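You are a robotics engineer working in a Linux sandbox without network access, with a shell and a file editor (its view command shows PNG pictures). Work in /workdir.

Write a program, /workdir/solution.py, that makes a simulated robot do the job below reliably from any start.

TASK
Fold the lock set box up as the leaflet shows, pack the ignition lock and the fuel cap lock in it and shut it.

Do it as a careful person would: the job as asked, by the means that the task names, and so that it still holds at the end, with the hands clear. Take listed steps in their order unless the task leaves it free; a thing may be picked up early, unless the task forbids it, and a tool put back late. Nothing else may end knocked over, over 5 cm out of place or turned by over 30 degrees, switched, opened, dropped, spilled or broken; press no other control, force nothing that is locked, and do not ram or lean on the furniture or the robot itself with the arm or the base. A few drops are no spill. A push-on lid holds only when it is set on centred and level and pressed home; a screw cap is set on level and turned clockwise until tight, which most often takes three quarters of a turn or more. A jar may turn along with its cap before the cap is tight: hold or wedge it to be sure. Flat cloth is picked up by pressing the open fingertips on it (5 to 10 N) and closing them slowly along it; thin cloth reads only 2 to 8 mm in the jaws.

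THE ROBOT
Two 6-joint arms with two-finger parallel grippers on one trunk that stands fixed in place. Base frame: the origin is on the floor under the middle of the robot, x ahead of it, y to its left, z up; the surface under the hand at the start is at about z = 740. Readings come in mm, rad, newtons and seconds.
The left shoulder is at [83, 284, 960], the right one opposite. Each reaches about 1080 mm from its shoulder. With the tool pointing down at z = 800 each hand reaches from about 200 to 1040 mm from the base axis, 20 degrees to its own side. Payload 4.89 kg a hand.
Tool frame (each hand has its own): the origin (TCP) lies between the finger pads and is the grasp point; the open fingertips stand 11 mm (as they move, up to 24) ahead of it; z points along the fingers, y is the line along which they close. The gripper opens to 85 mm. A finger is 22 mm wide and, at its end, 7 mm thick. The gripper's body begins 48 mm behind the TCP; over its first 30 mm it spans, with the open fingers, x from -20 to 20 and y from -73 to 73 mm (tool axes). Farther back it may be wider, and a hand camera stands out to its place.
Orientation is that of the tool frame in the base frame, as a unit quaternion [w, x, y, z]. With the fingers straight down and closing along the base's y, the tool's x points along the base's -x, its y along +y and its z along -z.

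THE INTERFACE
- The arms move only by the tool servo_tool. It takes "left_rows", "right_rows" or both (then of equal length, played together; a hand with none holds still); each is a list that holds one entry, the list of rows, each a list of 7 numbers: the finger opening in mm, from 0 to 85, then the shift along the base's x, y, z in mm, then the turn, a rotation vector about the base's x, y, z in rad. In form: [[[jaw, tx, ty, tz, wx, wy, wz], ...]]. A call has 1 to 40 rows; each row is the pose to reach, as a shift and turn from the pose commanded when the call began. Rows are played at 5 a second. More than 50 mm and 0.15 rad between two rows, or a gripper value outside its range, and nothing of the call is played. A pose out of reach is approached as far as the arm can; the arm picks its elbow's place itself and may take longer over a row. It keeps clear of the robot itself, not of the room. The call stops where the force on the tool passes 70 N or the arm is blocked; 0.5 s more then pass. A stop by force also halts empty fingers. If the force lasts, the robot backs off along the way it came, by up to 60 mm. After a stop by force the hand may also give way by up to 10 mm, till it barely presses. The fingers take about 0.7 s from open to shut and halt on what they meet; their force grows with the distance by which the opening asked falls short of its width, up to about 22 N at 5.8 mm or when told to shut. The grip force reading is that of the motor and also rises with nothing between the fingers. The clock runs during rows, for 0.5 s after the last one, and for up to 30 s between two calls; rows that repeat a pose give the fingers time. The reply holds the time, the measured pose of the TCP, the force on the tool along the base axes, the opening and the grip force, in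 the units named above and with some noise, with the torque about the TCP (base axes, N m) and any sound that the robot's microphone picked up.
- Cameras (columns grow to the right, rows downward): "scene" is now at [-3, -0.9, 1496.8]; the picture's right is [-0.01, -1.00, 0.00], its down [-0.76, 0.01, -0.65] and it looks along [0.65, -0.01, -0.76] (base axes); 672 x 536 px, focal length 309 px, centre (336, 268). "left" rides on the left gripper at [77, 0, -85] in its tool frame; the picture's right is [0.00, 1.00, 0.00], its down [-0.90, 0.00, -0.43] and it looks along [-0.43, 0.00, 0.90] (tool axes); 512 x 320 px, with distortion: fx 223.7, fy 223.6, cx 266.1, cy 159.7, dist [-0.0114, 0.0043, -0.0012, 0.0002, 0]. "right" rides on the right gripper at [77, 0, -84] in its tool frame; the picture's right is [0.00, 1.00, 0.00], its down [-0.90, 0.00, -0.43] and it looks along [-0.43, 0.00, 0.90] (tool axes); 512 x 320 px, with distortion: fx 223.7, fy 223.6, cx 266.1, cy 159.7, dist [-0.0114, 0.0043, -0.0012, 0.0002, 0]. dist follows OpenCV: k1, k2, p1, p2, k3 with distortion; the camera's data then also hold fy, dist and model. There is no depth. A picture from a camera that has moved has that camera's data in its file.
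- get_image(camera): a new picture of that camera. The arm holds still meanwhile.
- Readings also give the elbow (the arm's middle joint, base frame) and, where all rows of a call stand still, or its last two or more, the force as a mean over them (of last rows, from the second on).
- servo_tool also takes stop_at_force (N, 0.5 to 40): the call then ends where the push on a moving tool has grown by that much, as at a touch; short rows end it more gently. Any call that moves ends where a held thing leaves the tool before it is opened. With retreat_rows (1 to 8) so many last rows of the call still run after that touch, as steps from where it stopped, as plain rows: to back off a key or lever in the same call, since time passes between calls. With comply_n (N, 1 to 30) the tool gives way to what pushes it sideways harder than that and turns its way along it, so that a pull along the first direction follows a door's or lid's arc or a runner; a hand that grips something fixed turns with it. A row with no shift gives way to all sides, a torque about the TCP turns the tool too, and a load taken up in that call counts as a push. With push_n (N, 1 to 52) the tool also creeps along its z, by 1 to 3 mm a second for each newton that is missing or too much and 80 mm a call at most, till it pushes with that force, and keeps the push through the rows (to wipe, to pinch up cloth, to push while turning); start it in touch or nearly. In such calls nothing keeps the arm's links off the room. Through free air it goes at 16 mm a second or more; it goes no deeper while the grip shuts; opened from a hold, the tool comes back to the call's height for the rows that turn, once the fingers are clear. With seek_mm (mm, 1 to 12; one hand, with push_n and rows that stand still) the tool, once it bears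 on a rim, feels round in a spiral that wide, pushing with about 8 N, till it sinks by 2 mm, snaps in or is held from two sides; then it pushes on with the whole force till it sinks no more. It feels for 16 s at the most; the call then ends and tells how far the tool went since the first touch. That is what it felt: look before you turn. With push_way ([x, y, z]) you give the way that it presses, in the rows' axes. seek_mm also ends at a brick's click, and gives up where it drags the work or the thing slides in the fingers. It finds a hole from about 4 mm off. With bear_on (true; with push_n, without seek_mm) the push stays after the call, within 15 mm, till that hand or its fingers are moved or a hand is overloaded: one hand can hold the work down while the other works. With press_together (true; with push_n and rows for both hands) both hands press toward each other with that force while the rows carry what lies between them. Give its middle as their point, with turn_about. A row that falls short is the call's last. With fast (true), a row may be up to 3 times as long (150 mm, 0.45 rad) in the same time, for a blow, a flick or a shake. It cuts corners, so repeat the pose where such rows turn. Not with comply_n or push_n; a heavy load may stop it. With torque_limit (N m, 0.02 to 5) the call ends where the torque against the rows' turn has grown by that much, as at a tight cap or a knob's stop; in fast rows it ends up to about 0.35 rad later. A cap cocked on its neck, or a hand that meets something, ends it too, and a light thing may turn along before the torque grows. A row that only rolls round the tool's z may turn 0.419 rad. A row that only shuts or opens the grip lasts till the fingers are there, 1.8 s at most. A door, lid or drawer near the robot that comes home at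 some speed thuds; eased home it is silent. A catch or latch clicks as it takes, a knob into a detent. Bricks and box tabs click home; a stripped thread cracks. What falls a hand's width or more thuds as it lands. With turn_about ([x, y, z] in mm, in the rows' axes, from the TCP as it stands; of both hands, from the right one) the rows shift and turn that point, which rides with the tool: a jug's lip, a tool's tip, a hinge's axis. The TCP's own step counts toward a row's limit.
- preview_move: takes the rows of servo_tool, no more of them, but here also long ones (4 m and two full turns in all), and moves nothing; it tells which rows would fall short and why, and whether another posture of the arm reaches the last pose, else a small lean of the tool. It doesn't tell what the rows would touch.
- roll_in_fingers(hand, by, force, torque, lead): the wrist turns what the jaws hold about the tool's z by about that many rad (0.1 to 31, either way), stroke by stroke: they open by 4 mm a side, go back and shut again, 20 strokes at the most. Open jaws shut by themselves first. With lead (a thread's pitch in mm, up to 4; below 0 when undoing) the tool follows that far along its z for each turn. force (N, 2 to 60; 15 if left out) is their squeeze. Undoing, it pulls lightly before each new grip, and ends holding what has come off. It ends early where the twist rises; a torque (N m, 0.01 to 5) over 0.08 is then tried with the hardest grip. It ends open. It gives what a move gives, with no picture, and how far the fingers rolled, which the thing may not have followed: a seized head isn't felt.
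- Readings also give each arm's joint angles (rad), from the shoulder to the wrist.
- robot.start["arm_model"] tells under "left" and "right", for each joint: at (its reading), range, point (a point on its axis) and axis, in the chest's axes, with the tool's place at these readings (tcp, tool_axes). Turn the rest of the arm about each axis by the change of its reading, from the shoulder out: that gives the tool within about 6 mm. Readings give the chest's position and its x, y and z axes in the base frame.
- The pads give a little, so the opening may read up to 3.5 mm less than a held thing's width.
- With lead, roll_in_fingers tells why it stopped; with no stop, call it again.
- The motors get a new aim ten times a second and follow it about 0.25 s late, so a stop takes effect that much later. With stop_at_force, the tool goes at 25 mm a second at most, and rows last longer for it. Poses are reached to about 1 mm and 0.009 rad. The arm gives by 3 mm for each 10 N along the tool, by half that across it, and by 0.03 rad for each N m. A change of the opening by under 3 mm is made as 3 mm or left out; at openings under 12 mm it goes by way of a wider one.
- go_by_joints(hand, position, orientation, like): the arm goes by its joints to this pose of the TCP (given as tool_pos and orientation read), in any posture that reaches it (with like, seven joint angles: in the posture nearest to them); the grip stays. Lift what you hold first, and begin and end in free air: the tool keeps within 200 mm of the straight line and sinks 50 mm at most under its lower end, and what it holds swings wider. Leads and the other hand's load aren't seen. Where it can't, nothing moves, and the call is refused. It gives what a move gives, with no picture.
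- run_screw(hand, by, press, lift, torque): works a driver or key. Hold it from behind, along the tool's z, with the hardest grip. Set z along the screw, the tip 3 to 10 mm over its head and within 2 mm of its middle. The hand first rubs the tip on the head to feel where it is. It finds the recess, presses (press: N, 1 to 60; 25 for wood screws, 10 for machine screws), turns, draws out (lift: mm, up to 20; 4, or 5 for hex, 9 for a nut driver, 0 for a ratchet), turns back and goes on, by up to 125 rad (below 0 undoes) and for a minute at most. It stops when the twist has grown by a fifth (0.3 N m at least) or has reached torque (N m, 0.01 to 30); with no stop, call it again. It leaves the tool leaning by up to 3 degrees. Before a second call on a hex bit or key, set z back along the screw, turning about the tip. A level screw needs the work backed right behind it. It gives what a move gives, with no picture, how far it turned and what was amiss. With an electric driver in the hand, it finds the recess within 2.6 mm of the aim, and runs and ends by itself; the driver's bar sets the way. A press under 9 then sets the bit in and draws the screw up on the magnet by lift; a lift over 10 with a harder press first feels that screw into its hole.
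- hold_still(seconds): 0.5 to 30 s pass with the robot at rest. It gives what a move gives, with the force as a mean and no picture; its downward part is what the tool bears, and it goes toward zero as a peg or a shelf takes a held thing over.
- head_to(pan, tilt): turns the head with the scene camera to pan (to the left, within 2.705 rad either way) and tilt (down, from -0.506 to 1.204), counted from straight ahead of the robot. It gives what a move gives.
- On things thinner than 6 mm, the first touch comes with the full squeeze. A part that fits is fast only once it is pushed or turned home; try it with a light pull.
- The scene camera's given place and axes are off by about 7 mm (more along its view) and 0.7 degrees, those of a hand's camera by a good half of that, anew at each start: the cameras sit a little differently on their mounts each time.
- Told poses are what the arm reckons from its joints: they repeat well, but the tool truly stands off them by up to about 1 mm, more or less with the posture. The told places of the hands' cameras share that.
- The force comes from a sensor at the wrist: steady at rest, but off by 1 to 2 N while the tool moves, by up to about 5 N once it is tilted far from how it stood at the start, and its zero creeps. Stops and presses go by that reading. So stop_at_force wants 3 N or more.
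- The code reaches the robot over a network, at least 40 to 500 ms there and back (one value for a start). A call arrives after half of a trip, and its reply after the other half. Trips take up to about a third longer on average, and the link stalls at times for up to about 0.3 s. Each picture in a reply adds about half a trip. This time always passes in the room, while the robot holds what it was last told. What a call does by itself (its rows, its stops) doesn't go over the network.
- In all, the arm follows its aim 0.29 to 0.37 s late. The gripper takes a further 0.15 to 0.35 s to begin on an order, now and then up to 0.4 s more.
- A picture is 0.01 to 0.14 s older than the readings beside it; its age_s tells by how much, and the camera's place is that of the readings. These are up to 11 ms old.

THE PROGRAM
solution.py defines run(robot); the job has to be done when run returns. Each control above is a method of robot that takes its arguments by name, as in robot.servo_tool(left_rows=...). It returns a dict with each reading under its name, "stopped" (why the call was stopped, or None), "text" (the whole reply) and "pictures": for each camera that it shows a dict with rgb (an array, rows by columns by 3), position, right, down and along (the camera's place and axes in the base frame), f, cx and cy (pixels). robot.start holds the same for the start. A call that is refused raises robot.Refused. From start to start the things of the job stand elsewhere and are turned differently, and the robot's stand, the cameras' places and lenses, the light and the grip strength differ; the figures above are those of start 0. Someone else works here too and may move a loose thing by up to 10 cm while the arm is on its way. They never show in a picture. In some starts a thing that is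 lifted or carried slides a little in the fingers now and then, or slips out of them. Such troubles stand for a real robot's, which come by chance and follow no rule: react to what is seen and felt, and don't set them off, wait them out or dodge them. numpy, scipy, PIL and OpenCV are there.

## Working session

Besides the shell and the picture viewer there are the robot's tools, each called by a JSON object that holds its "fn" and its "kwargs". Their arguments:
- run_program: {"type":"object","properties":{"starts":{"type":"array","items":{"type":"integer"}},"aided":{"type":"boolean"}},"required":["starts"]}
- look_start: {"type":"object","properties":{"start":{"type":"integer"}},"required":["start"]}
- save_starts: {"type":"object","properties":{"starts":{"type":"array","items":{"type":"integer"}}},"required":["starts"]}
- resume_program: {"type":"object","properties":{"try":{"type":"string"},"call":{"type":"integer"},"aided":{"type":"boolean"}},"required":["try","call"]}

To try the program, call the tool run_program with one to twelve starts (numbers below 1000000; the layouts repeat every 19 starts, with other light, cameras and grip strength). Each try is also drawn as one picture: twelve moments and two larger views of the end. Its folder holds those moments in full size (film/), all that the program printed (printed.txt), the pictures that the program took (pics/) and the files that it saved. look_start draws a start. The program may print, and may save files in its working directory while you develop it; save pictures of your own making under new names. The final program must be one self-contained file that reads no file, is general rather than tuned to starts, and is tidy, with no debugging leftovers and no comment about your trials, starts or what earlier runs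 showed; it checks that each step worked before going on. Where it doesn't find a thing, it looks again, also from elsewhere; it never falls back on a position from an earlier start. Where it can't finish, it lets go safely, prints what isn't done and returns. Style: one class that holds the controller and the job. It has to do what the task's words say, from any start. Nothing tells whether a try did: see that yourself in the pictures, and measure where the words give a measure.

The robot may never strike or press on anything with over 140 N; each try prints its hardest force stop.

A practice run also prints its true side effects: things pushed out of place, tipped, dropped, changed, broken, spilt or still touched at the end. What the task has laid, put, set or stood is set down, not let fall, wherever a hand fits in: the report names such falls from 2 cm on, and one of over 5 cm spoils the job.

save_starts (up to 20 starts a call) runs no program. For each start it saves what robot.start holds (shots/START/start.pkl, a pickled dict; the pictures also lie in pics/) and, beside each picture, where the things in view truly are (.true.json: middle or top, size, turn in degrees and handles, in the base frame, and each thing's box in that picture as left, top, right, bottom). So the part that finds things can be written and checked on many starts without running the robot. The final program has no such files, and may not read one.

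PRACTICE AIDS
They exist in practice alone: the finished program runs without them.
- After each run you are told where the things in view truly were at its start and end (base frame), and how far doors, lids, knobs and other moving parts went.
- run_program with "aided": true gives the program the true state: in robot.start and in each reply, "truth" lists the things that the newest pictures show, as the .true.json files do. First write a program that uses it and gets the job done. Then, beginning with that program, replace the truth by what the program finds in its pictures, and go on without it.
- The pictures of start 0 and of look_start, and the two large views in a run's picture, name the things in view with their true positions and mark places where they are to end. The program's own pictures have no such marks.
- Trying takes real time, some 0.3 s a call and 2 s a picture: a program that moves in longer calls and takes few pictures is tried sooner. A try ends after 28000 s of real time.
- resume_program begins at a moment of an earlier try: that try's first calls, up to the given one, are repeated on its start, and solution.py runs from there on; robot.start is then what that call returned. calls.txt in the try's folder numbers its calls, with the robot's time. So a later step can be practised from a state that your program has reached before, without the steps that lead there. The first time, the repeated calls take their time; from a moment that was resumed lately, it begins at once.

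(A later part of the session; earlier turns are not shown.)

```bash
cd /workdir; cat $(ls -d runs/* | tail -1)/log.txt | sed 's/ L\[.*w0 F/ F/; s/ [LR]b=[0-9]\+//g' | grep -v '^[0-9]*  F' | tail -n +2
```

```text
9 placed F[159.   30.2 139.7] F[-0.2  0.2 -0.2] w0 box(0,0,0,t0) 
12 hold F[  -0.9 -199.5  140.2] F[0.1 0.6 0.1] w0 box(-0,-0,0,t0) 
13 hold F[  -0.7 -199.6  140.1] F[0.2 0.2 0.5] w0 box(-0,-0,0,t0) 
15 push F[-150.7  -25.1   -0.2] F[-9.3  0.3  2.3] w0 box(-0,-0,0,t0) 
16 push F[-150.5  -25.2   -0.2] F[-14.   -0.3   3.9] w0 box(0,-0,0,t0) 
17 push F[-150.1  -25.3   -0.3] F[-13.7  -0.2   3.8] w0 box(0,0,0,t0) 
18 push F[-149.4  -25.6   -0.2] F[-16.4  -1.    4.8] w0 box(1,0,0,t0) 
edge -0.9139188608299265 40.83058552749659
19 lift F[-125.9  -25.4   40.5] F[-13.9  -3.9  14.6] w0 box(2,1,1,t0) Ls=58
20 rel F[-163.9  -25.    11.1] F[0.5 0.1 0.6] w0 box(2,1,1,t0) Ls=26
21 fold F[-72.8 -24.7  25.3] F[-6.6 -0.7  9.6] w0 box(2,1,1,t0) Lb=-10 Lf=-10 Ls=140
23 rel F[-134.6  -24.7   91.3] F[ 0.3  0.5 -0.2] w0 box(2,1,1,t0) Lb=-6 Lf=-6 Ls=85
25 push F[150.8 -25.6   1. ] F[ 9.8 -0.7  0.1] w0 box(0,1,0,t0) Lb=-6 Lf=-6 Ls=85 Rs=2
26 push F[149.2 -26.2   1.5] F[14.3 -1.5  0.6] w0 box(-1,1,0,t0) Lb=-6 Lf=-6 Ls=85 Rs=2
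27 push F[148.7 -26.5   1.8] F[14.6 -1.7 -0.1] w0 box(-1,1,0,t0) Lb=-6 Lf=-6 Ls=85 Rs=2
edge -1.6172293883425255 42.49222938834252
28 lift F[125.3 -26.6  41.9] F[ 7.  -2.1  5. ] w0 box(-2,1,0,t0) Lb=-6 Lf=-6 Ls=85 Rs=60
29 rel F[161.9 -24.8  11.4] F[0.3 0.5 0.4] w0 box(-2,1,0,t0) Lb=-6 Lf=-6 Ls=85 Rs=27
30 fold F[ 72.7 -25.5  26.2] F[5.5 0.1 8.3] w0 box(-2,1,0,t0) Lb=-6 Lf=-6 Ls=85 Rb=-8 Rf=-9 Rs=140
32 rel F[132.3 -25.1  91.7] F[0.  0.2 0.1] w0 box(-2,1,0,t0) Lb=-6 Lf=-6 Ls=84 Rb=-1 Rf=-1 Rs=84
35 ear F[ 56.6 -37.9  14.1] F[-0.3 -0.5  0.4] w0 box(-1,1,0,t0) Lb=-6 Lf=-6 Ls=84 Rb=-1 Rf=146 Rs=82
37 rel F[  69.4 -107.5   74.2] F[0.2 0.4 0.2] w0 box(-1,1,-0,t0) Lb=-6 Lf=-6 Ls=84 Rb=-1 Rf=85 Rs=81
39 ear F[-58.2 -38.6  13.8] F[ 0.6 -0.2  0.1] w0 box(-1,1,-0,t0) Lb=-6 Lf=144 Ls=84 Rb=-1 Rf=85 Rs=81
41 rel F[ -70.1 -107.1   74.2] F[0.6 0.4 0.2] w0 box(-1,1,-0,t0) Lb=-6 Lf=84 Ls=82 Rb=-1 Rf=85 Rs=81
46 hold F[  0.1 -24.4   3.8] F[-5.2  1.4 17.5] w0 box(-1,1,-0,t0) Lb=-6 Lf=84 Ls=82 Rb=-1 Rf=85 Rs=81
47 hold F[  0.1 -24.3   3.8] F[-3.   1.5 17.4] w0 box(-1,1,-0,t0) Lb=-6 Lf=84 Ls=82 Rb=-1 Rf=85 Rs=81
50 ear F[  0.1 -24.4   3.8] F[-0.1  2.1 16.8] w0 box(-1,1,-0,t0) Lb=-6 Lf=84 Ls=82 Rf=85 Rs=82
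52 rel F[  0.1 -24.5   3.8] F[ 0.2  2.  16.4] w0 box(-1,1,-0,t0) Lb=-6 Lf=84 Ls=82 Rf=85 Rs=81
54 ear F[  0.2 -24.4   3.8] F[-2.4  1.8 17.5] w0 box(-1,1,-0,t0) Lf=84 Ls=84 Rf=85 Rs=81
56 rel F[  0.2 -24.6   3.8] F[-2.1  1.3 16.9] w0 box(-1,1,-0,t0) Lf=84 Ls=82 Rf=85 Rs=81
62 hold F[   0.7 -200.4  120.1] F[0.2 0.7 0. ] w0 box(-0,0,-0,t0) Lf=84 Ls=82 Rf=85 Rs=81
63 hold F[   0.8 -200.4  120.1] F[ 0.3  0.5 -0.1] w0 box(-0,0,-0,t0) Lf=84 Ls=82 Rf=85 Rs=81
65 push F[  -0.1 -181.2   -0.1] F[  0.4 -11.2   2.5] w0 box(-0,0,-0,t0) Lf=84 Ls=82 Rf=85 Rs=81
66 push F[  -0.  -180.4   -0.3] F[  0.3 -13.1   2.2] w0 box(-0,0,-0,t0) Lf=84 Ls=82 Rf=85 Rs=81
67 push F[  -0.  -179.7   -0.3] F[  0.7 -15.    2.8] w0 box(-0,1,-0,t0) Lf=84 Ls=82 Rf=85 Rs=81
edge -0.5988012188117751 43.55713455214511
68 lift F[  -0.1 -151.8   44.1] F[-1.7 -8.2  9.1] w0 box(-0,1,0,t0) I=55 Lf=84 Ls=82 Rf=85 Rs=81 T=13
69 rel F[  -0.5 -193.5   11.4] F[0.  0.3 0. ] w0 box(-0,1,0,t0) I=24 Lf=84 Ls=82 Rf=85 Rs=81 T=1
73 hold F[  -0.8 -209.8   14.4] F[-0.1  1.1 -0.2] w0 box(-0,1,-0,t0) I=24 Lf=83 Ls=82 Rf=85 Rs=81 T=1
74 hold F[  -0.7 -209.8   14.3] F[0.  1.1 0. ] w0 box(-0,1,-0,t0) I=24 Lf=83 Ls=82 Rf=85 Rs=81 T=1
77 up F[ -0.5 -75.8  80.2] F[-0.3  0.8 -0.1] w0 box(-0,3,0,t0) I=25 Lf=83 Ls=82 Rf=85 Rs=81 T=2
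78 over F[ -0.5 -50.   77.9] F[-0.6  1.   0.1] w0 box(-0,3,0,t0) I=25 Lf=83 Ls=82 Rf=85 Rs=81 T=2
79 open F[ -0.3 -76.7  68.3] F[-0.8  0.9 -0.4] w57 box(-0,3,0,t0) I=25 Lf=83 Ls=82 Rf=85 Rs=81 T=2
80 roll60 F[ -0.2 -61.   62.7] F[-0.4  0.6  0.4] w57 box(-0,3,0,t0) I=25 Lf=83 Ls=82 Rf=85 Rs=81 T=2
81 roll75 F[  0.1 -55.5  55. ] F[-0.3  0.7 -0.2] w54 box(-0,3,0,t0) I=25 Lf=83 Ls=82 Rf=85 Rs=81 T=2
82 roll90 F[ -0.6 -51.1  46.5] F[0.  0.8 0.4] w47 box(-0,3,0,t0) I=25 Lf=83 Ls=82 Rf=85 Rs=81 T=2
85 roll105 F[ -0.1 -50.8  39.8] F[-0.4  1.   0.1] w44 box(-0,2,0,t0) I=25 Lf=83 Ls=82 Rf=85 Rs=81 T=2
86 roll120 F[  0.1 -52.4  33.1] F[-0.4  0.5  0. ] w40 box(-0,2,0,t0) I=25 Lf=83 Ls=82 Rf=85 Rs=81 T=2
87 roll135 F[  0.3 -55.1  27.6] F[0.2 0.4 0.4] w33 box(-0,2,0,t0) I=25 Lf=83 Ls=82 Rf=85 Rs=81 T=2
90 roll150 F[ -0.6 -57.7  22.7] F[ 0.7 -0.1  0.5] w24 box(-0,2,0,t0) I=25 Lf=83 Ls=82 Rf=85 Rs=81 T=2
91 roll165 F[ -0.4 -62.5  19.1] F[ 0.6 -0.1  0.1] w16 box(-0,2,0,t0) I=25 Lf=83 Ls=82 Rf=85 Rs=81 T=2
92 roll175 F[ -0.5 -60.5  17.4] F[0.4 0.2 0.1] w0 box(-0,2,0,t0) I=25 Lf=83 Ls=82 Rf=85 Rs=81 T=2
```

```bash
cd /workdir && cat dev/base.py && cat dev/ops.py && cat dev/exp.py
```

```text
import numpy as np, time, json
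from scipy.spatial.transform import Rotation as Rot
np.set_printoptions(precision=1,suppress=True,linewidth=200)
LOG=open('log.txt','w')
def log(*a):
    print(*a,file=LOG); LOG.flush()
DOWN = np.array([[-1.,0,0],[0,1,0],[0,0,-1]])
X,Y,Z=np.eye(3)
def q2R(q): return Rot.from_quat([q[1],q[2],q[3],q[0]]).as_matrix()
def R2q(R):
    q=Rot.from_matrix(R).as_quat(); return [float(q[3]),float(q[0]),float(q[1]),float(q[2])]
def rot(ax,deg): return Rot.from_rotvec(np.asarray(ax,float)/np.linalg.norm(ax)*np.radians(deg)).as_matrix()
def rv(R): return Rot.from_matrix(R).as_rotvec()
def ex(w): return Rot.from_rotvec(w).as_matrix()
def tiplen(j): return -33.2+np.sqrt(57.5**2-(j/2-5.5)**2)
def sd(a): return np.sin(np.radians(a))
def cd(a): return np.cos(np.radians(a))
SHORT={'left side':'Ls','right side':'Rs','left front ear':'Lf','right front ear':'Rf','left back ear':'Lb','right back ear':'Rb','front wall':'F','wall top':'T','inner wall':'I','back wall':'B','lid':'Lid','left lid wing':'Lw','right lid wing':'Rw','lid flap':'Fl'}
class Bot:
    def __init__(s,robot):
        s.r=robot; s.last=robot.start
        s.p={};s.R={};s.jaw={}; s.n=0
        for h in('left','right'):
            s.sync(h); s.jaw[h]=min(85.,s.last[h+'_gripper_width'])
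            if s.jaw[h]<4: s.jaw[h]=0.
        s.c=np.zeros(3); s.B=np.eye(3); s.m=1
        if 'truth' in s.last:
            s.m=1 if abs(s.things()['lock set box']['yaw'])<=90 else -1
        s.L,s.F=('left','right') if s.m>0 else ('right','left')
    def things(s): return {t['name']:t for t in s.last.get('truth',[])}
    def frame(s):
        t=s.things(); b=t['lock set box']; c=np.array(b['centre'][:2]); a=np.radians(b['yaw'])
        B=rot(Z,b['yaw']); 
        ref={'left side':(-91.5,0),'right side':(91.5,0),'front wall':(0,-69),'back wall':(0,69)}
        if abs(t.get('lock set box back wall',{}).get('now',9))<2: ref['lid']=(0,117.1); 
        if abs(t.get('lock set box back wall',{}).get('now',9))<2 and abs(t.get('lock set box lid',{}).get('now',9))<2: ref['lid flap']=(0,245.1); 
        A=[(0,0)];Q=[c]
        for k,v in ref.items():
            if 'lock set box '+k in t: A.append(v);Q.append(t['lock set box '+k]['pivot'][:2])
        A=np.array(A,float)@[1,1j];Q=np.array(Q)@[1,1j]
        if len(A)>2: a=np.angle(np.sum((Q-Q.mean())*np.conj(A-A.mean())))
        c=Q.mean()-A.mean()*np.exp(1j*a)
        B=rot(Z,np.degrees(a))
        return np.array([c.real,c.imag,740.]),B@np.diag([s.m,1,1])
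    def setframe(s): s.c,s.B=s.frame()
    def sync(s,h):
        s.p[h]=np.array(s.last[h+'_tool_pos'],float); s.R[h]=q2R(s.last[h+'_orientation'])
    def state(s,tag=''):
        r=s.last; o=f"{s.n} {tag}"
        for h in (s.L,s.F):
            R=q2R(r[h+'_orientation']); p=np.array(r[h+'_tool_pos'])+R[:,2]*tiplen(r[h+'_gripper_width'])
            o+=f" {"L" if h==s.L else "F"}{s.B.T@(p-s.c)} F{s.B.T@np.array(r.get(h+'_mean force',r[h+'_contact_force']))} w{r[h+'_gripper_width']:.0f}"
        t=s.things()
        if 'lock set box' in t:
            c,B=s.frame(); d=s.B.T@(c-s.c)
            o+=f" box({d[0]:.0f},{d[1]:.0f},{np.degrees(rv(s.B.T@B)[2]):.0f},t{t['lock set box']['tilt']})"
        s.ang={**getattr(s,'ang',{}),**{SHORT[k[13:]]:v['now'] for k,v in t.items() if 'now' in v}}
        o+=' '+' '.join(f"{SHORT[k[13:]]}={v['now']:.0f}" for k,v in sorted(t.items()) if abs(v.get('now',0))>.5)
        if r.get('stopped'): o+=' STOP '+r['stopped'][:110]
        for l in r['text'].split('\n'):
            if any(w in l for w in('sound','heard','click','short','microphone')): o+=' | '+l[:150]
        log(o)
    def call(s,name,tag='',**kw):
        r=getattr(s.r,name)(**kw); s.n+=1
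        if 'left_tool_pos' in r: s.last=r; s.state(tag)
        elif 'truth' in r: s.last['truth']=r['truth']
        return r
    def pic(s,cam): return s.call('get_image',camera=cam)
    def move(s,paths,step=40,turn=0.13,tag='',**kw):
        """paths: hand -> list of (tcp,R,jaw) in base frame, equal lengths"""
        rows={h:[] for h in paths}; cur={h:(s.p[h],s.R[h],s.jaw[h]) for h in paths}
        for k in range(len(next(iter(paths.values())))):
            n=1
            for h in paths:
                p,R,j=paths[h][k]; n=max(n,int(np.ceil(np.linalg.norm(p-cur[h][0])/step)),int(np.ceil(np.linalg.norm(rv(R@cur[h][1].T))/turn)))
            for h in paths:
                p,R,j=paths[h][k]; p0,R0,j0=cur[h]; w=rv(R@R0.T)
                rows[h]+=[(p0+(p-p0)*(i+1)/n,ex(w*(i+1)/n)@R0,j) for i in range(n)]; cur[h]=(p,R,j)
        N=len(next(iter(rows.values())))
        a=0
        while a<N:
            m=min(40,N-a)
            for h in rows:
                for i in range(m):
                    if np.linalg.norm(rv(rows[h][a+i][1]@s.R[h].T))>2.6: m=i; break
            arg={h+'_rows':[[[float(j)]+[float(x) for x in p-s.p[h]]+[float(x) for x in rv(R@s.R[h].T)] for p,R,j in rows[h][a:a+m]]] for h in rows}
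            r=s.call('servo_tool',tag,**arg,**kw); a+=m
            for h in rows: s.p[h],s.R[h],s.jaw[h]=rows[h][a-1]
            if r['stopped'] or 'push_n' in kw or 'comply_n' in kw:
                for h in rows: s.sync(h)
            if r['stopped']: break
        return r
    def P(s,tip,R,jaw=0,off=(0,0,0)):
        """box-frame tip pose -> base tcp pose; off: tool-frame point relative to the tip middle"""
        Rw=s.B@R@np.diag([1,s.m,1])
        return (s.c+s.B@np.asarray(tip,float)-Rw@(np.array([off[0],off[1]*s.m,off[2]+tiplen(jaw)])),Rw,jaw)
    def force(s,h): return s.B.T@np.array(s.last.get(h+'_mean force',s.last[h+'_contact_force']))
    def tip(s,h,off=(0,0,0)):
        r=s.last; R=q2R(r[h+'_orientation'])
        return s.B.T@(np.array(r[h+'_tool_pos'])+R@np.array([off[0],off[1]*s.m,off[2]+tiplen(r[h+'_gripper_width'])])-s.c)
    def go(s,h,*poses,**kw): return s.move({h:list(poses)},**kw)
    def shift(s,h,d,jaw=None,**kw): return s.go(h,(s.p[h]+s.B@np.asarray(d,float),s.R[h],s.jaw[h] if jaw is None else jaw),**kw)
def tool(xdir,lean=0,leandir=0):
    """fingers down, tool x (camera side) toward azimuth xdir; the hand leans by lean toward azimuth leandir (degrees)"""
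    return rot([-sd(leandir),cd(leandir),0],lean)@rot(Z,xdir-180)@DOWN
def place(b,edge,yc):
    b.setframe(); c0,B0=b.c.copy(),b.B.copy()
    B1=np.diag([1.,b.m,1]); c1=np.array([np.clip(edge+135,570,700),yc,740.])
    turn=np.degrees(rv(B1@B0.T)[2]); v=30
    sl=1 if (rot(Z,turn/2)@B0[:,0])[1]>0 else -1
    mid=np.array([0,50,0.]); m0,m1=c0+B0@mid,c1+B1@mid
    def poses(t,gap,z):
        b.B=rot(Z,turn*t)@B0; b.c=m0+(m1-m0)*t-b.B@mid
        return {h:b.P((s*(140+gap),v,z),tool(180),off=(s*11,0,0)) for h,s in (('left',sl),('right',-sl))}
    def both(L,**kw): b.move({h:[x[h] for x in L] for h in L[0]},**kw)
    both([poses(0,10,120),poses(0,10,12)]); both([poses(0,10,.3),poses(0,-1.5,.3)],step=4)
    both([poses(t,-1.5,.3) for t in np.linspace(0,1,25)])
    both([poses(1,8,.3),poses(1,8,10)],step=4);both([poses(1,8,140)])
    b.pic('left');b.pic('right');b.setframe();b.state('placed')
def hold(b,h,p,R,depth=11):
    b.go(h,b.P((p[0],p[1],90),R),b.P((p[0],p[1],14),R)); f0=b.force(h)
    b.go(h,b.P((p[0],p[1],4-depth),R),step=4,tag='hold'); f=b.force(h)-f0
    b.shift(h,(.35*f[0],.35*f[1],0),tag='hold')
def pry(b,h,c,d,L,R,top=60,want=16):
    c=np.array([c[0],c[1],1.5]); d=np.array([d[0],d[1],0.])
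    off=-11*(R.T@d); off[2]=0
    def Q(x,z): return b.P(c+d*x+Z*z,R,off=off)
    def E(a,r): return Q(r*cd(a),r*sd(a)-1.5*cd(a))
    b.go(h,Q(L+8,90),Q(L+8,8)); f0=b.force(h)
    b.go(h,Q(L+7,-2),Q(L+3,-2),Q(L-4,-2),step=3,tag='push'); r=L-4
    for i in range(4):
        f=(b.force(h)-f0)@d
        if f>want-2: break
        r-=min((want-f)/2.4,4); b.go(h,Q(r,-2),step=2,tag='push')
    e=(b.tip(h,off)-c)@d-L+.7; c=c+e*d; r-=e; log('edge',e,r)
    b.go(h,*[E(a,r) for a in range(5,top+1,5)],tag='lift')
    b.go(h,E(top-5,L+6),E(45,L+14),E(10,L+14),step=8,tag='rel')
    return c[:2]
def fold(b,h,c,d,L,top,R,dwell=10,want=16):
    c=pry(b,h,c,d,L,R,want=want)
    c=np.array([c[0],c[1],1.5]); d=np.array([d[0],d[1],0.])
    off=-11*(R.T@d); off[2]=0
    def Q(x,z): return b.P(c+d*x+Z*z,R,off=off)
    def G(a):
        if a<=90: return Q(L*cd(a)+1.5*sd(a),L*sd(a)-12)
        r=L-12
        return Q(r*cd(a)+1.5*sd(a),r*sd(a)-1.5*cd(a))
    b.go(h,*[G(a) for a in list(range(30,top,8))+[top]],tag='fold')
    if dwell: b.call('hold_still',seconds=dwell)
    b.go(h,*[G(a) for a in list(range(top-10,60,-10))],Q(L*.5+8,90),tag='rel')
def ear(b,h,s,e,top,dwell=4):
    R=tool(180); c=np.array([s*94,e*65.5,14.]); r=42
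    def G(be,extra=0):
        d=np.array([-s*sd(be),e*cd(be),0]); n=np.array([s*cd(be),e*sd(be),0])
        return b.P(c+r*d+n*(1.5+extra+11*abs(n[0])+14*abs(n[1])),R)
    def up(P): return (P[0]+Z*60,)+P[1:]
    b.go(h,up(G(0,18)),G(0,18))
    b.go(h,*[G(be) for be in np.linspace(0,top,19)],tag='ear')
    if dwell: b.call('hold_still',seconds=dwell)
    b.go(h,*[G(be) for be in np.linspace(top,60,8)],up(G(60,5)),tag='rel')


def front1(b):
    L,F=b.L,b.F; R=tool(-90); RH=tool(180,38,90)
    hold(b,L,(0,-92),RH)
    pry(b,F,(0,-120.5),(0,-1),49.5,R,65,15)
    b.go(F,b.P((0,-210,14),tool(180,20,-90)))
    b.go(L,b.P((0,-92,14),RH),b.P((0,-50,90),RH),step=20)
    hold(b,L,(0,45),RH,9)
def front2(b):
    L,F=b.L,b.F
    def Q(y,z,lean=20,j=0): return b.P((0,y,z),tool(180,lean,-90),j,off=(0,j/2,0))
    b.go(F,*[Q(-76-88*cd(a),8+72*sd(a)) for a in range(0,91,10)],step=10,tag='up')
    b.go(F,Q(-62,83),Q(-50,78),tag='over')
    b.go(F,*[Q(-50,78,20,j) for j in range(14,57,6)],tag='open')
    def G(g,j,lean): return Q(-65+36*sd(g)-1.5*cd(g),53+36*cd(g)+1.5*sd(g),lean,j)
    for g,j,lean in ((60,56,20),(75,53,20),(90,47,20),(105,43,15),(120,39,10),(135,33,5),(150,25,0),(165,17,0),(175,0,0)):
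        b.go(F,G(g,j,lean),step=4,tag=f'roll{g}')
        if g in(90,135,175): b.pic(F); b.pic(L)
    b.call('hold_still',seconds=2)
    b.shift(F,(0,0,0),jaw=30); b.shift(F,(0,0,80)); b.pic(F); b.pic(L)
def tray(b):
    L,F=b.L,b.F
    b.move({F:[b.P((0,-200,140),tool(180))],L:[b.P((0,150,140),tool(180,35,90))]})
    hold(b,L,(0,25),tool(180,35,90),13)
    for s in (-1,1): fold(b,F,(s*91.5,-25),(s,0),48.5,149,tool(180))
    b.pic(F)
    for s in (1,-1): ear(b,F,s,-1,150)
    b.pic(F)
    b.go(F,b.P((0,-160,120),tool(180,35,-90)))
    b.go(L,b.P((0,25,14),tool(180,35,90)),b.P((0,80,120),tool(180,35,90)),b.P((0,140,120),tool(180)))
    hold(b,F,(0,-25),tool(180,35,-90),7)
    b.pic(L)
    for s in (1,-1): ear(b,L,s,1,150)
    b.go(L,b.P((0,160,120),tool(180,35,90)))
    b.go(F,b.P((0,-25,14),tool(180,35,-90)),b.P((0,-60,120),tool(180,35,-90)),b.P((0,-200,120),tool(-90)))
    b.pic(F);b.pic(L);b.setframe()
def run(robot):
    b=Bot(robot); b.setframe(); b.state()
    for h,y in (('left',200),('right',-200)): b.go(h,(np.array([600,y,950.]),DOWN,0))
    place(b,480,-50)
    tray(b); front1(b); b.pic(b.F); b.call('hold_still',seconds=.5); front2(b)
```

```bash
cd /workdir && ls runs; ls runs/014_start0; cat runs/014_start0/log.txt | sed 's/ L\[.*w0 F/ F/' | tail -60; ls start0/pics; cat shots/0/pics/000_scene.true.json | head -80
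```

```text
002_start0
003_start0
004_start1
005_start1
006_start1
007_start1
008_start0
009_start9
010_start0
011_start0
012_start0
013_start0
014_start0
calls.txt
film
film.png
log.txt
pics
printed.txt
solution.py
edge -1.6172293883425255 42.49222938834252
28 lift F[125.3 -26.6  41.9] F[ 7.  -2.1  5. ] w0 box(-2,1,0,t0) Lb=-6 Lf=-6 Ls=85 Rs=60
29 rel F[161.9 -24.8  11.4] F[0.3 0.5 0.4] w0 box(-2,1,0,t0) Lb=-6 Lf=-6 Ls=85 Rs=27
30 fold F[ 72.7 -25.5  26.2] F[5.5 0.1 8.3] w0 box(-2,1,0,t0) Lb=-6 Lf=-6 Ls=85 Rb=-8 Rf=-9 Rs=140
31  F[ 71.7 -25.4  25.6] F[ 4.6 -0.2  7.1] w0 box(-2,1,0,t0) Lb=-6 Lf=-6 Ls=85 Rb=-14 Rf=-14 Rs=141
32 rel F[132.3 -25.1  91.7] F[0.  0.2 0.1] w0 box(-2,1,0,t0) Lb=-6 Lf=-6 Ls=84 Rb=-1 Rf=-1 Rs=84
34  F[ 123.6 -107.6   14.6] F[0.6 0.1 0.1] w0 box(-2,1,0,t0) Lb=-6 Lf=-6 Ls=84 Rb=-1 Rf=-1 Rs=84
35 ear F[ 56.6 -37.9  14.1] F[-0.3 -0.5  0.4] w0 box(-1,1,0,t0) Lb=-6 Lf=-6 Ls=84 Rb=-1 Rf=146 Rs=82
36  F[ 56.5 -37.9  14. ] F[-0.3 -0.3  0.4] w0 box(-1,1,-0,t0) Lb=-6 Lf=-6 Ls=84 Rb=-1 Rf=146 Rs=82
37 rel F[  69.4 -107.5   74.2] F[0.2 0.4 0.2] w0 box(-1,1,-0,t0) Lb=-6 Lf=-6 Ls=84 Rb=-1 Rf=85 Rs=81
38  F[-124.8 -107.3   14.1] F[1.  0.4 0.8] w0 box(-1,1,-0,t0) Lb=-6 Lf=-6 Ls=84 Rb=-1 Rf=85 Rs=81
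39 ear F[-58.2 -38.6  13.8] F[ 0.6 -0.2  0.1] w0 box(-1,1,-0,t0) Lb=-6 Lf=144 Ls=84 Rb=-1 Rf=85 Rs=81
40  F[-58.1 -38.2  14.2] F[ 0.8 -0.   0.5] w0 box(-1,1,-0,t0) Lb=-6 Lf=144 Ls=83 Rb=-1 Rf=85 Rs=81
41 rel F[ -70.1 -107.1   74.2] F[0.6 0.4 0.2] w0 box(-1,1,-0,t0) Lb=-6 Lf=84 Ls=82 Rb=-1 Rf=85 Rs=81
43  F[   0.3 -159.8  119.9] F[-1.2  1.7  0.3] w0 box(-1,1,-0,t0) Lb=-6 Lf=84 Ls=82 Rb=-1 Rf=85 Rs=81
44  F[   0.7 -159.8  119.4] F[-1.   1.3  0.3] w0 box(-1,1,0,t0) Lb=-6 Lf=84 Rb=-1 Rf=85
45  F[ -0.2 -24.7  13.1] F[-1.   1.8  0.2] w0 box(-1,1,-0,t0) Lb=-6 Lf=84 Ls=82 Rb=-1 Rf=85 Rs=81
46 hold F[  0.1 -24.4   3.8] F[-5.2  1.4 17.5] w0 box(-1,1,-0,t0) Lb=-6 Lf=84 Ls=82 Rb=-1 Rf=85 Rs=81
47 hold F[  0.1 -24.3   3.8] F[-3.   1.5 17.4] w0 box(-1,1,-0,t0) Lb=-6 Lf=84 Ls=82 Rb=-1 Rf=85 Rs=81
49  F[  0.1 -24.4   3.8] F[ 0.3  2.8 16.3] w0 box(-1,1,-0,t0) Lb=-6 Lf=84 Ls=82 Rb=-1 Rf=85 Rs=81
50 ear F[  0.1 -24.4   3.8] F[-0.1  2.1 16.8] w0 box(-1,1,-0,t0) Lb=-6 Lf=84 Ls=82 Rb=147 Rf=85 Rs=82
51  F[  0.1 -24.4   3.8] F[-0.1  2.  16.7] w0 box(-1,1,-0,t0) Lb=-6 Lf=84 Ls=82 Rb=147 Rf=85 Rs=82
52 rel F[  0.1 -24.5   3.8] F[ 0.2  2.  16.4] w0 box(-1,1,-0,t0) Lb=-6 Lf=84 Ls=82 Rb=85 Rf=85 Rs=81
53  F[  0.1 -24.4   3.8] F[-2.4  1.9 17.6] w0 box(-1,1,-0,t0) Lb=-6 Lf=84 Ls=82 Rb=85 Rf=85 Rs=81
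54 ear F[  0.2 -24.4   3.8] F[-2.4  1.8 17.5] w0 box(-1,1,-0,t0) Lb=145 Lf=84 Ls=84 Rb=85 Rf=85 Rs=81
55  F[  0.2 -24.4   3.8] F[-2.4  1.8 17.3] w0 box(-1,1,-0,t0) Lb=145 Lf=84 Ls=84 Rb=85 Rf=85 Rs=81
56 rel F[  0.2 -24.6   3.8] F[-2.1  1.3 16.9] w0 box(-1,1,-0,t0) Lb=84 Lf=84 Ls=82 Rb=85 Rf=85 Rs=81
57  F[  0.3 -24.6   3.8] F[-2.5  0.9 17.5] w0 box(-1,1,-0,t0) Lb=84 Lf=84 Ls=82 Rb=85 Rf=85 Rs=81
58  F[   0.  -199.5  119.9] F[ 0.5  0.5 -0.3] w0 box(-1,1,0,t0) Lb=84 Lf=84 Rb=85 Rf=85
61  F[   1.1 -200.5  119.9] F[0.1 0.4 0. ] w0 box(-0,0,-0,t0) Lb=84 Lf=84 Ls=82 Rb=85 Rf=85 Rs=81
62 hold F[   0.7 -200.4  120.1] F[0.2 0.7 0. ] w0 box(-0,0,-0,t0) Lb=84 Lf=84 Ls=82 Rb=85 Rf=85 Rs=81
63 hold F[   0.8 -200.4  120.1] F[ 0.3  0.5 -0.1] w0 box(-0,0,-0,t0) Lb=84 Lf=84 Ls=82 Rb=85 Rf=85 Rs=81
64  F[  -0.2 -188.7    9.5] F[-0.2 -0.2  0.3] w0 box(-0,0,-0,t0) Lb=84 Lf=84 Ls=82 Rb=85 Rf=85 Rs=81
65 push F[  -0.1 -181.2   -0.1] F[  0.4 -11.2   2.5] w0 box(-0,0,-0,t0) Lb=84 Lf=84 Ls=82 Rb=85 Rf=85 Rs=81
66 push F[  -0.  -180.4   -0.3] F[  0.3 -13.1   2.2] w0 box(-0,0,-0,t0) Lb=84 Lf=84 Ls=82 Rb=85 Rf=85 Rs=81
67 push F[  -0.  -179.7   -0.3] F[  0.7 -15.    2.8] w0 box(-0,1,-0,t0) Lb=84 Lf=84 Ls=82 Rb=85 Rf=85 Rs=81
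edge -0.5988012188117751 43.55713455214511
68 lift F[  -0.1 -151.8   44.1] F[-1.7 -8.2  9.1] w0 box(-0,1,0,t0) I=55 Lb=84 Lf=84 Ls=82 Rb=85 Rf=85 Rs=81 T=13
69 rel F[  -0.5 -193.5   11.4] F[0.  0.3 0. ] w0 box(-0,1,0,t0) I=24 Lb=84 Lf=84 Ls=82 Rb=85 Rf=85 Rs=81 T=1
70  F[  -0.8 -209.6   14.5] F[-0.1  1.2 -0.3] w0 box(-0,1,-0,t0) I=24 Lb=84 Lf=84 Ls=82 Rb=85 Rf=85 Rs=81 T=1
71  F[  -0.4 -209.7   14.1] F[ 0.   1.5 -0.4] w0 box(-0,1,0,t0) I=24 Lb=84 Lf=83 Ls=82 Rb=85 Rf=85 Rs=81 T=1
72  F[  -0.4 -209.9   14. ] F[-0.2  1.  -0.2] w0 box(-0,1,0,t0) I=24 Lb=84 Lf=83 Ls=82 Rb=85 Rf=85 Rs=81 T=1
73 hold F[  -0.8 -209.8   14.4] F[-0.1  1.1 -0.2] w0 box(-0,1,-0,t0) I=24 Lb=84 Lf=83 Ls=82 Rb=85 Rf=85 Rs=81 T=1
74 hold F[  -0.7 -209.8   14.3] F[0.  1.1 0. ] w0 box(-0,1,-0,t0) I=24 Lb=84 Lf=83 Ls=82 Rb=85 Rf=85 Rs=81 T=1
76  F[  -0.7 -209.8   14.3] F[-0.2  1.2 -0.2] w0 box(-0,1,-0,t0) I=24 Lb=84 Lf=83 Ls=82 Rb=85 Rf=85 Rs=81 T=1
77 up F[ -0.5 -75.8  80.2] F[-0.3  0.8 -0.1] w0 box(-0,3,0,t0) I=25 Lb=84 Lf=83 Ls=82 Rb=85 Rf=85 Rs=81 T=2
78 over F[ -0.5 -50.   77.9] F[-0.6  1.   0.1] w0 box(-0,3,0,t0) I=25 Lb=84 Lf=83 Ls=82 Rb=85 Rf=85 Rs=81 T=2
79 open F[ -0.3 -76.7  68.3] F[-0.8  0.9 -0.4] w57 box(-0,3,0,t0) I=25 Lb=84 Lf=83 Ls=82 Rb=85 Rf=85 Rs=81 T=2
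80 roll60 F[ -0.2 -61.   62.7] F[-0.4  0.6  0.4] w57 box(-0,3,0,t0) I=25 Lb=84 Lf=83 Ls=82 Rb=85 Rf=85 Rs=81 T=2
81 roll75 F[  0.1 -55.5  55. ] F[-0.3  0.7 -0.2] w54 box(-0,3,0,t0) I=25 Lb=84 Lf=83 Ls=82 Rb=85 Rf=85 Rs=81 T=2
82 roll90 F[ -0.6 -51.1  46.5] F[0.  0.8 0.4] w47 box(-0,3,0,t0) I=25 Lb=84 Lf=83 Ls=82 Rb=85 Rf=85 Rs=81 T=2
85 roll105 F[ -0.1 -50.8  39.8] F[-0.4  1.   0.1] w44 box(-0,2,0,t0) I=25 Lb=84 Lf=83 Ls=82 Rb=85 Rf=85 Rs=81 T=2
86 roll120 F[  0.1 -52.4  33.1] F[-0.4  0.5  0. ] w40 box(-0,2,0,t0) I=25 Lb=84 Lf=83 Ls=82 Rb=85 Rf=85 Rs=81 T=2
87 roll135 F[  0.3 -55.1  27.6] F[0.2 0.4 0.4] w33 box(-0,2,0,t0) I=25 Lb=84 Lf=83 Ls=82 Rb=85 Rf=85 Rs=81 T=2
90 roll150 F[ -0.6 -57.7  22.7] F[ 0.7 -0.1  0.5] w24 box(-0,2,0,t0) I=25 Lb=84 Lf=83 Ls=82 Rb=85 Rf=85 Rs=81 T=2
91 roll165 F[ -0.4 -62.5  19.1] F[ 0.6 -0.1  0.1] w16 box(-0,2,0,t0) I=25 Lb=84 Lf=83 Ls=82 Rb=85 Rf=85 Rs=81 T=2
92 roll175 F[ -0.5 -60.5  17.4] F[0.4 0.2 0.1] w0 box(-0,2,0,t0) I=25 Lb=84 Lf=83 Ls=82 Rb=85 Rf=85 Rs=81 T=2
95  F[ -0.5 -60.5  17.5] F[0.2 0.2 0. ] w0 box(-0,2,0,t0) I=25 Lb=84 Lf=83 Ls=82 Rb=85 Rf=85 Rs=81 T=2
96  F[ -0.2 -60.4  17.4] F[0.1 0.3 0.1] w30 box(-0,2,0,t0) I=25 Lb=84 Lf=83 Ls=82 Rb=85 Rf=85 Rs=81 T=2
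97  F[ -0.5 -60.4  97.6] F[0.  0.3 0. ] w30 box(-0,2,0,t0) I=25 Lb=84 Lf=83 Ls=82 Rb=85 Rf=85 Rs=81 T=2
000_left.json
000_left.png
000_right.json
000_right.png
000_scene.json
000_scene.png
{"time_s": 0.0, "things": [{"name": "lock set box", "centre": [642.0, 36.0, 741.0], "size": [183.0, 138.0, 3.0], "yaw": -38.0, "tilt": 0, "foot_top_z": [740.0, 743.0], "box": [281, 244, 351, 299]}, {"name": "ignition lock", "centre": [626.0, -381.0, 757.0], "size": [106.0, 52.0, 34.0], "yaw": 118.0, "tilt": 0, "foot_top_z": [740.0, 774.0], "box": [433, 260, 463, 279]}, {"name": "lock set box inside", "top": [643.0, 37.0, 743.0], "size": [156.0, 101.0], "yaw": -38.0}, {"name": "fuel cap lock", "centre": [712.0, 395.0, 756.0], "size": [56.0, 56.0, 32.0], "yaw": 177.0, "tilt": 0, "foot_top_z": [740.0, 771.0], "box": [197, 244, 216, 260]}, {"name": "lock set box inner wall", "centre": [550.0, -80.0, 741.0], "handles": [[541.0, -92.0, 741.0]], "moves": "turns", "axis": [-0.78, 0.62, 0.0], "pivot": [565.0, -61.0, 741.0], "now": 0.0, "shut_open": [90.0, 0.0], "box": [331, 271, 376, 316]}, {"name": "lock set box wall top", "centre": [567.0, -59.0, 741.0], "moves": "turns", "axis": [-0.78, 0.62, 0.0], "pivot": [569.0, -56.0, 741.0], "now": -0.0, "shut_open": [90.0, 0.0], "box": [329, 270, 364, 308]}, {"name": "lock set box front wall", "centre": [584.0, -37.0, 741.0], "moves": "turns", "axis": [-0.78, 0.62, 0.0], "pivot": [599.0, -18.0, 741.0], "now": -0.0, "shut_open": [90.0, 0.0], "box": [315, 263, 363, 308]}, {"name": "lock set box right front ear", "centre": [674.0, -110.0, 741.0], "handles": [[656.0, -126.0, 741.0]], "moves": "turns", "axis": [-0.78, 0.62, 0.0], "pivot": [692.0, -88.0, 741.0], "now": -0.0, "shut_open": [90.0, 0.0], "box": [351, 254, 371, 270]}, {"name": "lock set box left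 front ear", "centre": [493.0, 33.0, 741.0], "handles": [[486.0, 9.0, 741.0]], "moves": "turns", "axis": [-0.78, 0.62, 0.0], "pivot": [510.0, 56.0, 741.0], "now": -0.0, "shut_open": [90.0, 0.0], "box": [304, 299, 330, 318]}, {"name": "lock set box right side", "centre": [733.0, -36.0, 741.0], "moves": "turns", "axis": [-0.62, -0.78, 0.0], "pivot": [714.0, -21.0, 741.0], "now": 0.0, "shut_open": [90.0, 0.0], "box": [319, 237, 358, 262]}, {"name": "lock set box left side", "centre": [551.0, 108.0, 741.0], "moves": "turns", "axis": [0.62, 0.78, 0.0], "pivot": [570.0, 93.0, 741.0], "now": 0.0, "shut_open": [90.0, 0.0], "box": [271, 278, 314, 310]}, {"name": "lock set box left lid wing", "centre": [674.0, 245.0, 741.0], "handles": [[670.0, 263.0, 741.0]], "moves": "turns", "axis": [0.62, 0.78, 0.0], "pivot": [687.0, 232.0, 741.0], "now": 0.0, "shut_open": [90.0, 0.0], "box": [239, 253, 269, 271]}, {"name": "lock set box lid flap", "centre": [807.0, 243.0, 741.0], "handles": [[814.0, 253.0, 741.0]], "moves": "turns", "axis": [0.78, -0.62, 0.0], "pivot": [794.0, 228.0, 741.0], "now": 0.0, "shut_open": [90.0, 0.0], "box": [239, 222, 278, 251]}, {"name": "lock set box back wall", "centre": [700.0, 109.0, 741.0], "moves": "turns", "axis": [0.78, -0.62, 0.0], "pivot": [685.0, 90.0, 741.0], "now": -0.0, "shut_open": [90.0, 0.0], "box": [270, 239, 317, 277]}, {"name": "lock set box left back ear", "centre": [609.0, 180.0, 741.0], "handles": [[630.0, 190.0, 741.0]], "moves": "turns", "axis": [0.78, -0.62, 0.0], "pivot": [592.0, 159.0, 741.0], "now": 0.0, "shut_open": [90.0, 0.0], "box": [261, 270, 281, 287]}, {"name": "lock set box lid", "centre": [755.0, 178.0, 741.0], "moves": "turns", "axis": [0.78, -0.62, 0.0], "pivot": [715.0, 128.0, 741.0], "now": -0.0, "shut_open": [90.0, 0.0],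 "box": [243, 224, 306, 269]}]}
```

View /workdir/start0/pics/000_scene.png

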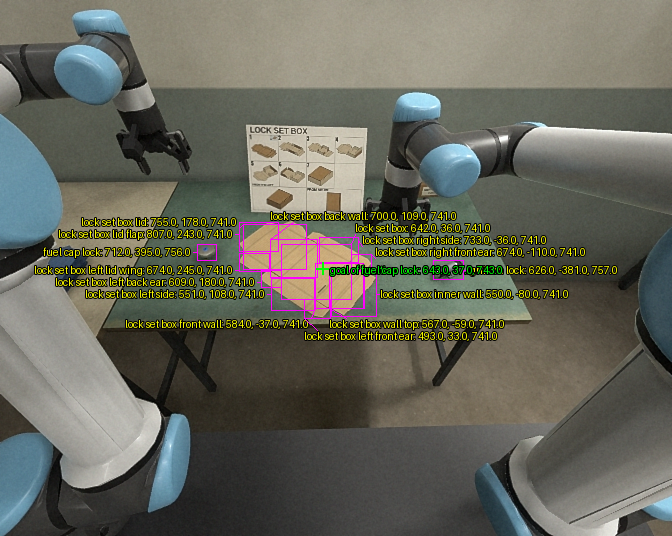

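```bash
cd /workdir && ls runs/014_start0/pics runs/013_start0/pics; ls v | head -80; cat runs/013_start0/log.txt | sed 's/ L\[.*w0 F/ F/' | tail -40
```

```text
runs/013_start0/pics:
104_right.json
104_right.png
105_scene.json
105_scene.png
110_right.json
110_right.png

runs/014_start0/pics:
000_left.json
000_left.png
000_right.json
000_right.png
000_scene.json
000_scene.png
010_left.json
010_left.png
011_right.json
011_right.png
045_right.json
045_right.png
058_right.json
058_right.png
065_left.json
065_left.png
080_right.json
080_right.png
081_left.json
081_left.png
098_right.json
098_right.png
107_right.json
107_right.png
108_left.json
108_left.png
113_right.json
113_right.png
114_left.json
114_left.png
118_right.json
118_right.png
119_left.json
119_left.png
124_right.json
124_right.png
125_left.json
125_left.png
a.png
all0.png
all1.png
b.png
c.png
0  F[   0.  -139.8  119.8] F[ 0.1  0.3 -0.1] w0 box(0,0,0,t0) Lb=85 Lf=84 Rb=83 Rf=84
1  F[   0.  -139.8  119.9] F[ 0.4  0.5 -0.2] w0 box(-0,-0,0,t0) Lb=85 Lf=84 Ls=77 Rb=83 Rf=84 Rs=79
2 hold F[  -0.3 -139.7  120.2] F[-0.2  0.3  0.1] w0 box(-0,-0,0,t0) Lb=85 Lf=84 Ls=77 Rb=83 Rf=84 Rs=79
3  F[  -0.9 -190.9    8.7] F[0.1 0.4 0.4] w0 box(-0,-0,0,t0) Lb=85 Lf=84 Ls=77 Rb=83 Rf=84 Rs=79
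4 push F[   0.1 -179.9    0.8] F[  1.3 -17.2   2.2] w0 box(1,1,0,t0) Lb=85 Lf=84 Ls=77 Rb=83 Rf=84 Rs=79
5 lift F[   0.2 -172.3   27. ] F[ -0.4 -16.1   5.5] w0 box(1,1,-0,t0) I=18 Lb=85 Lf=84 Ls=77 Rb=83 Rf=84 Rs=79 T=15
6 lift F[   0.4 -152.6   43.6] F[-1.6 -8.9 11.2] w0 box(1,1,-0,t0) I=55 Lb=85 Lf=84 Ls=77 Rb=83 Rf=84 Rs=79 T=11
7 rel F[  -0.8 -195.3    9.6] F[-0.   0.7  0.4] w0 box(1,1,-0,t0) I=24 Lb=85 Lf=84 Ls=77 Rb=83 Rf=84 Rs=79 T=1
8  F[  -0.6 -195.1    9. ] F[0.1 0.6 0.6] w0 box(1,1,-0,t0) I=24 Lb=85 Lf=84 Ls=77 Rb=83 Rf=84 Rs=79 T=1
9  F[  -0.6 -195.1    9. ] F[0.4 0.5 0.7] w0 box(1,1,-0,t0) I=24 Lb=85 Lf=84 Ls=77 Rb=83 Rf=84 Rs=79 T=1
10 hold F[  -1.  -195.1    9.4] F[0.2 0.5 0.6] w0 box(1,1,-0,t0) I=24 Lb=85 Lf=84 Ls=77 Rb=83 Rf=84 Rs=79 T=1
11 up F[  -0.5 -162.7   28.7] F[ 0.3  0.  -1.2] w0 box(1,1,-0,t0) F=8 I=32 Lb=85 Lf=84 Ls=77 Rb=83 Rf=84 Rs=79 T=6
12 up F[  -0.5 -136.7   59.9] F[-1.3 -1.9 -0.7] w0 box(1,1,-0,t0) F=24 I=44 Lb=85 Lf=84 Ls=77 Rb=83 Rf=84 Rs=79 T=11
13 up F[ -0.5 -79.8  77.4] F[ 0.7 -1.6  2.8] w0 box(1,1,-0,t0) F=60 I=55 Lb=85 Lf=84 Ls=77 Rb=83 Rf=84 Rs=79 T=14
16 over F[ -0.9 -61.4  81.9] F[-1.1 -0.5  1.9] w0 box(1,1,-0,t0) F=77 I=46 Lb=85 Lf=86 Ls=77 Rb=83 Rf=86 Rs=78 T=10
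17 over F[ -0.6 -45.4  69. ] F[0.3 0.5 3.9] w0 box(1,1,-0,t0) F=84 I=59 Lb=85 Lf=88 Ls=77 Rb=83 Rf=88 Rs=78 T=14
18 over F[ -0.5 -38.   57.3] F[-3.8  3.9 23. ] w0 box(1,1,-0,t0) F=90 I=89 Lb=85 Lf=93 Ls=80 Rb=83 Rf=91 Rs=80 T=10
19 rel F[  -0.5 -140.1   86.7] F[-0.2  1.3 -0.2] w0 box(1,1,-0,t0) F=46 I=48 Lb=85 Lf=84 Ls=79 Rb=83 Rf=84 Rs=81 T=3
```

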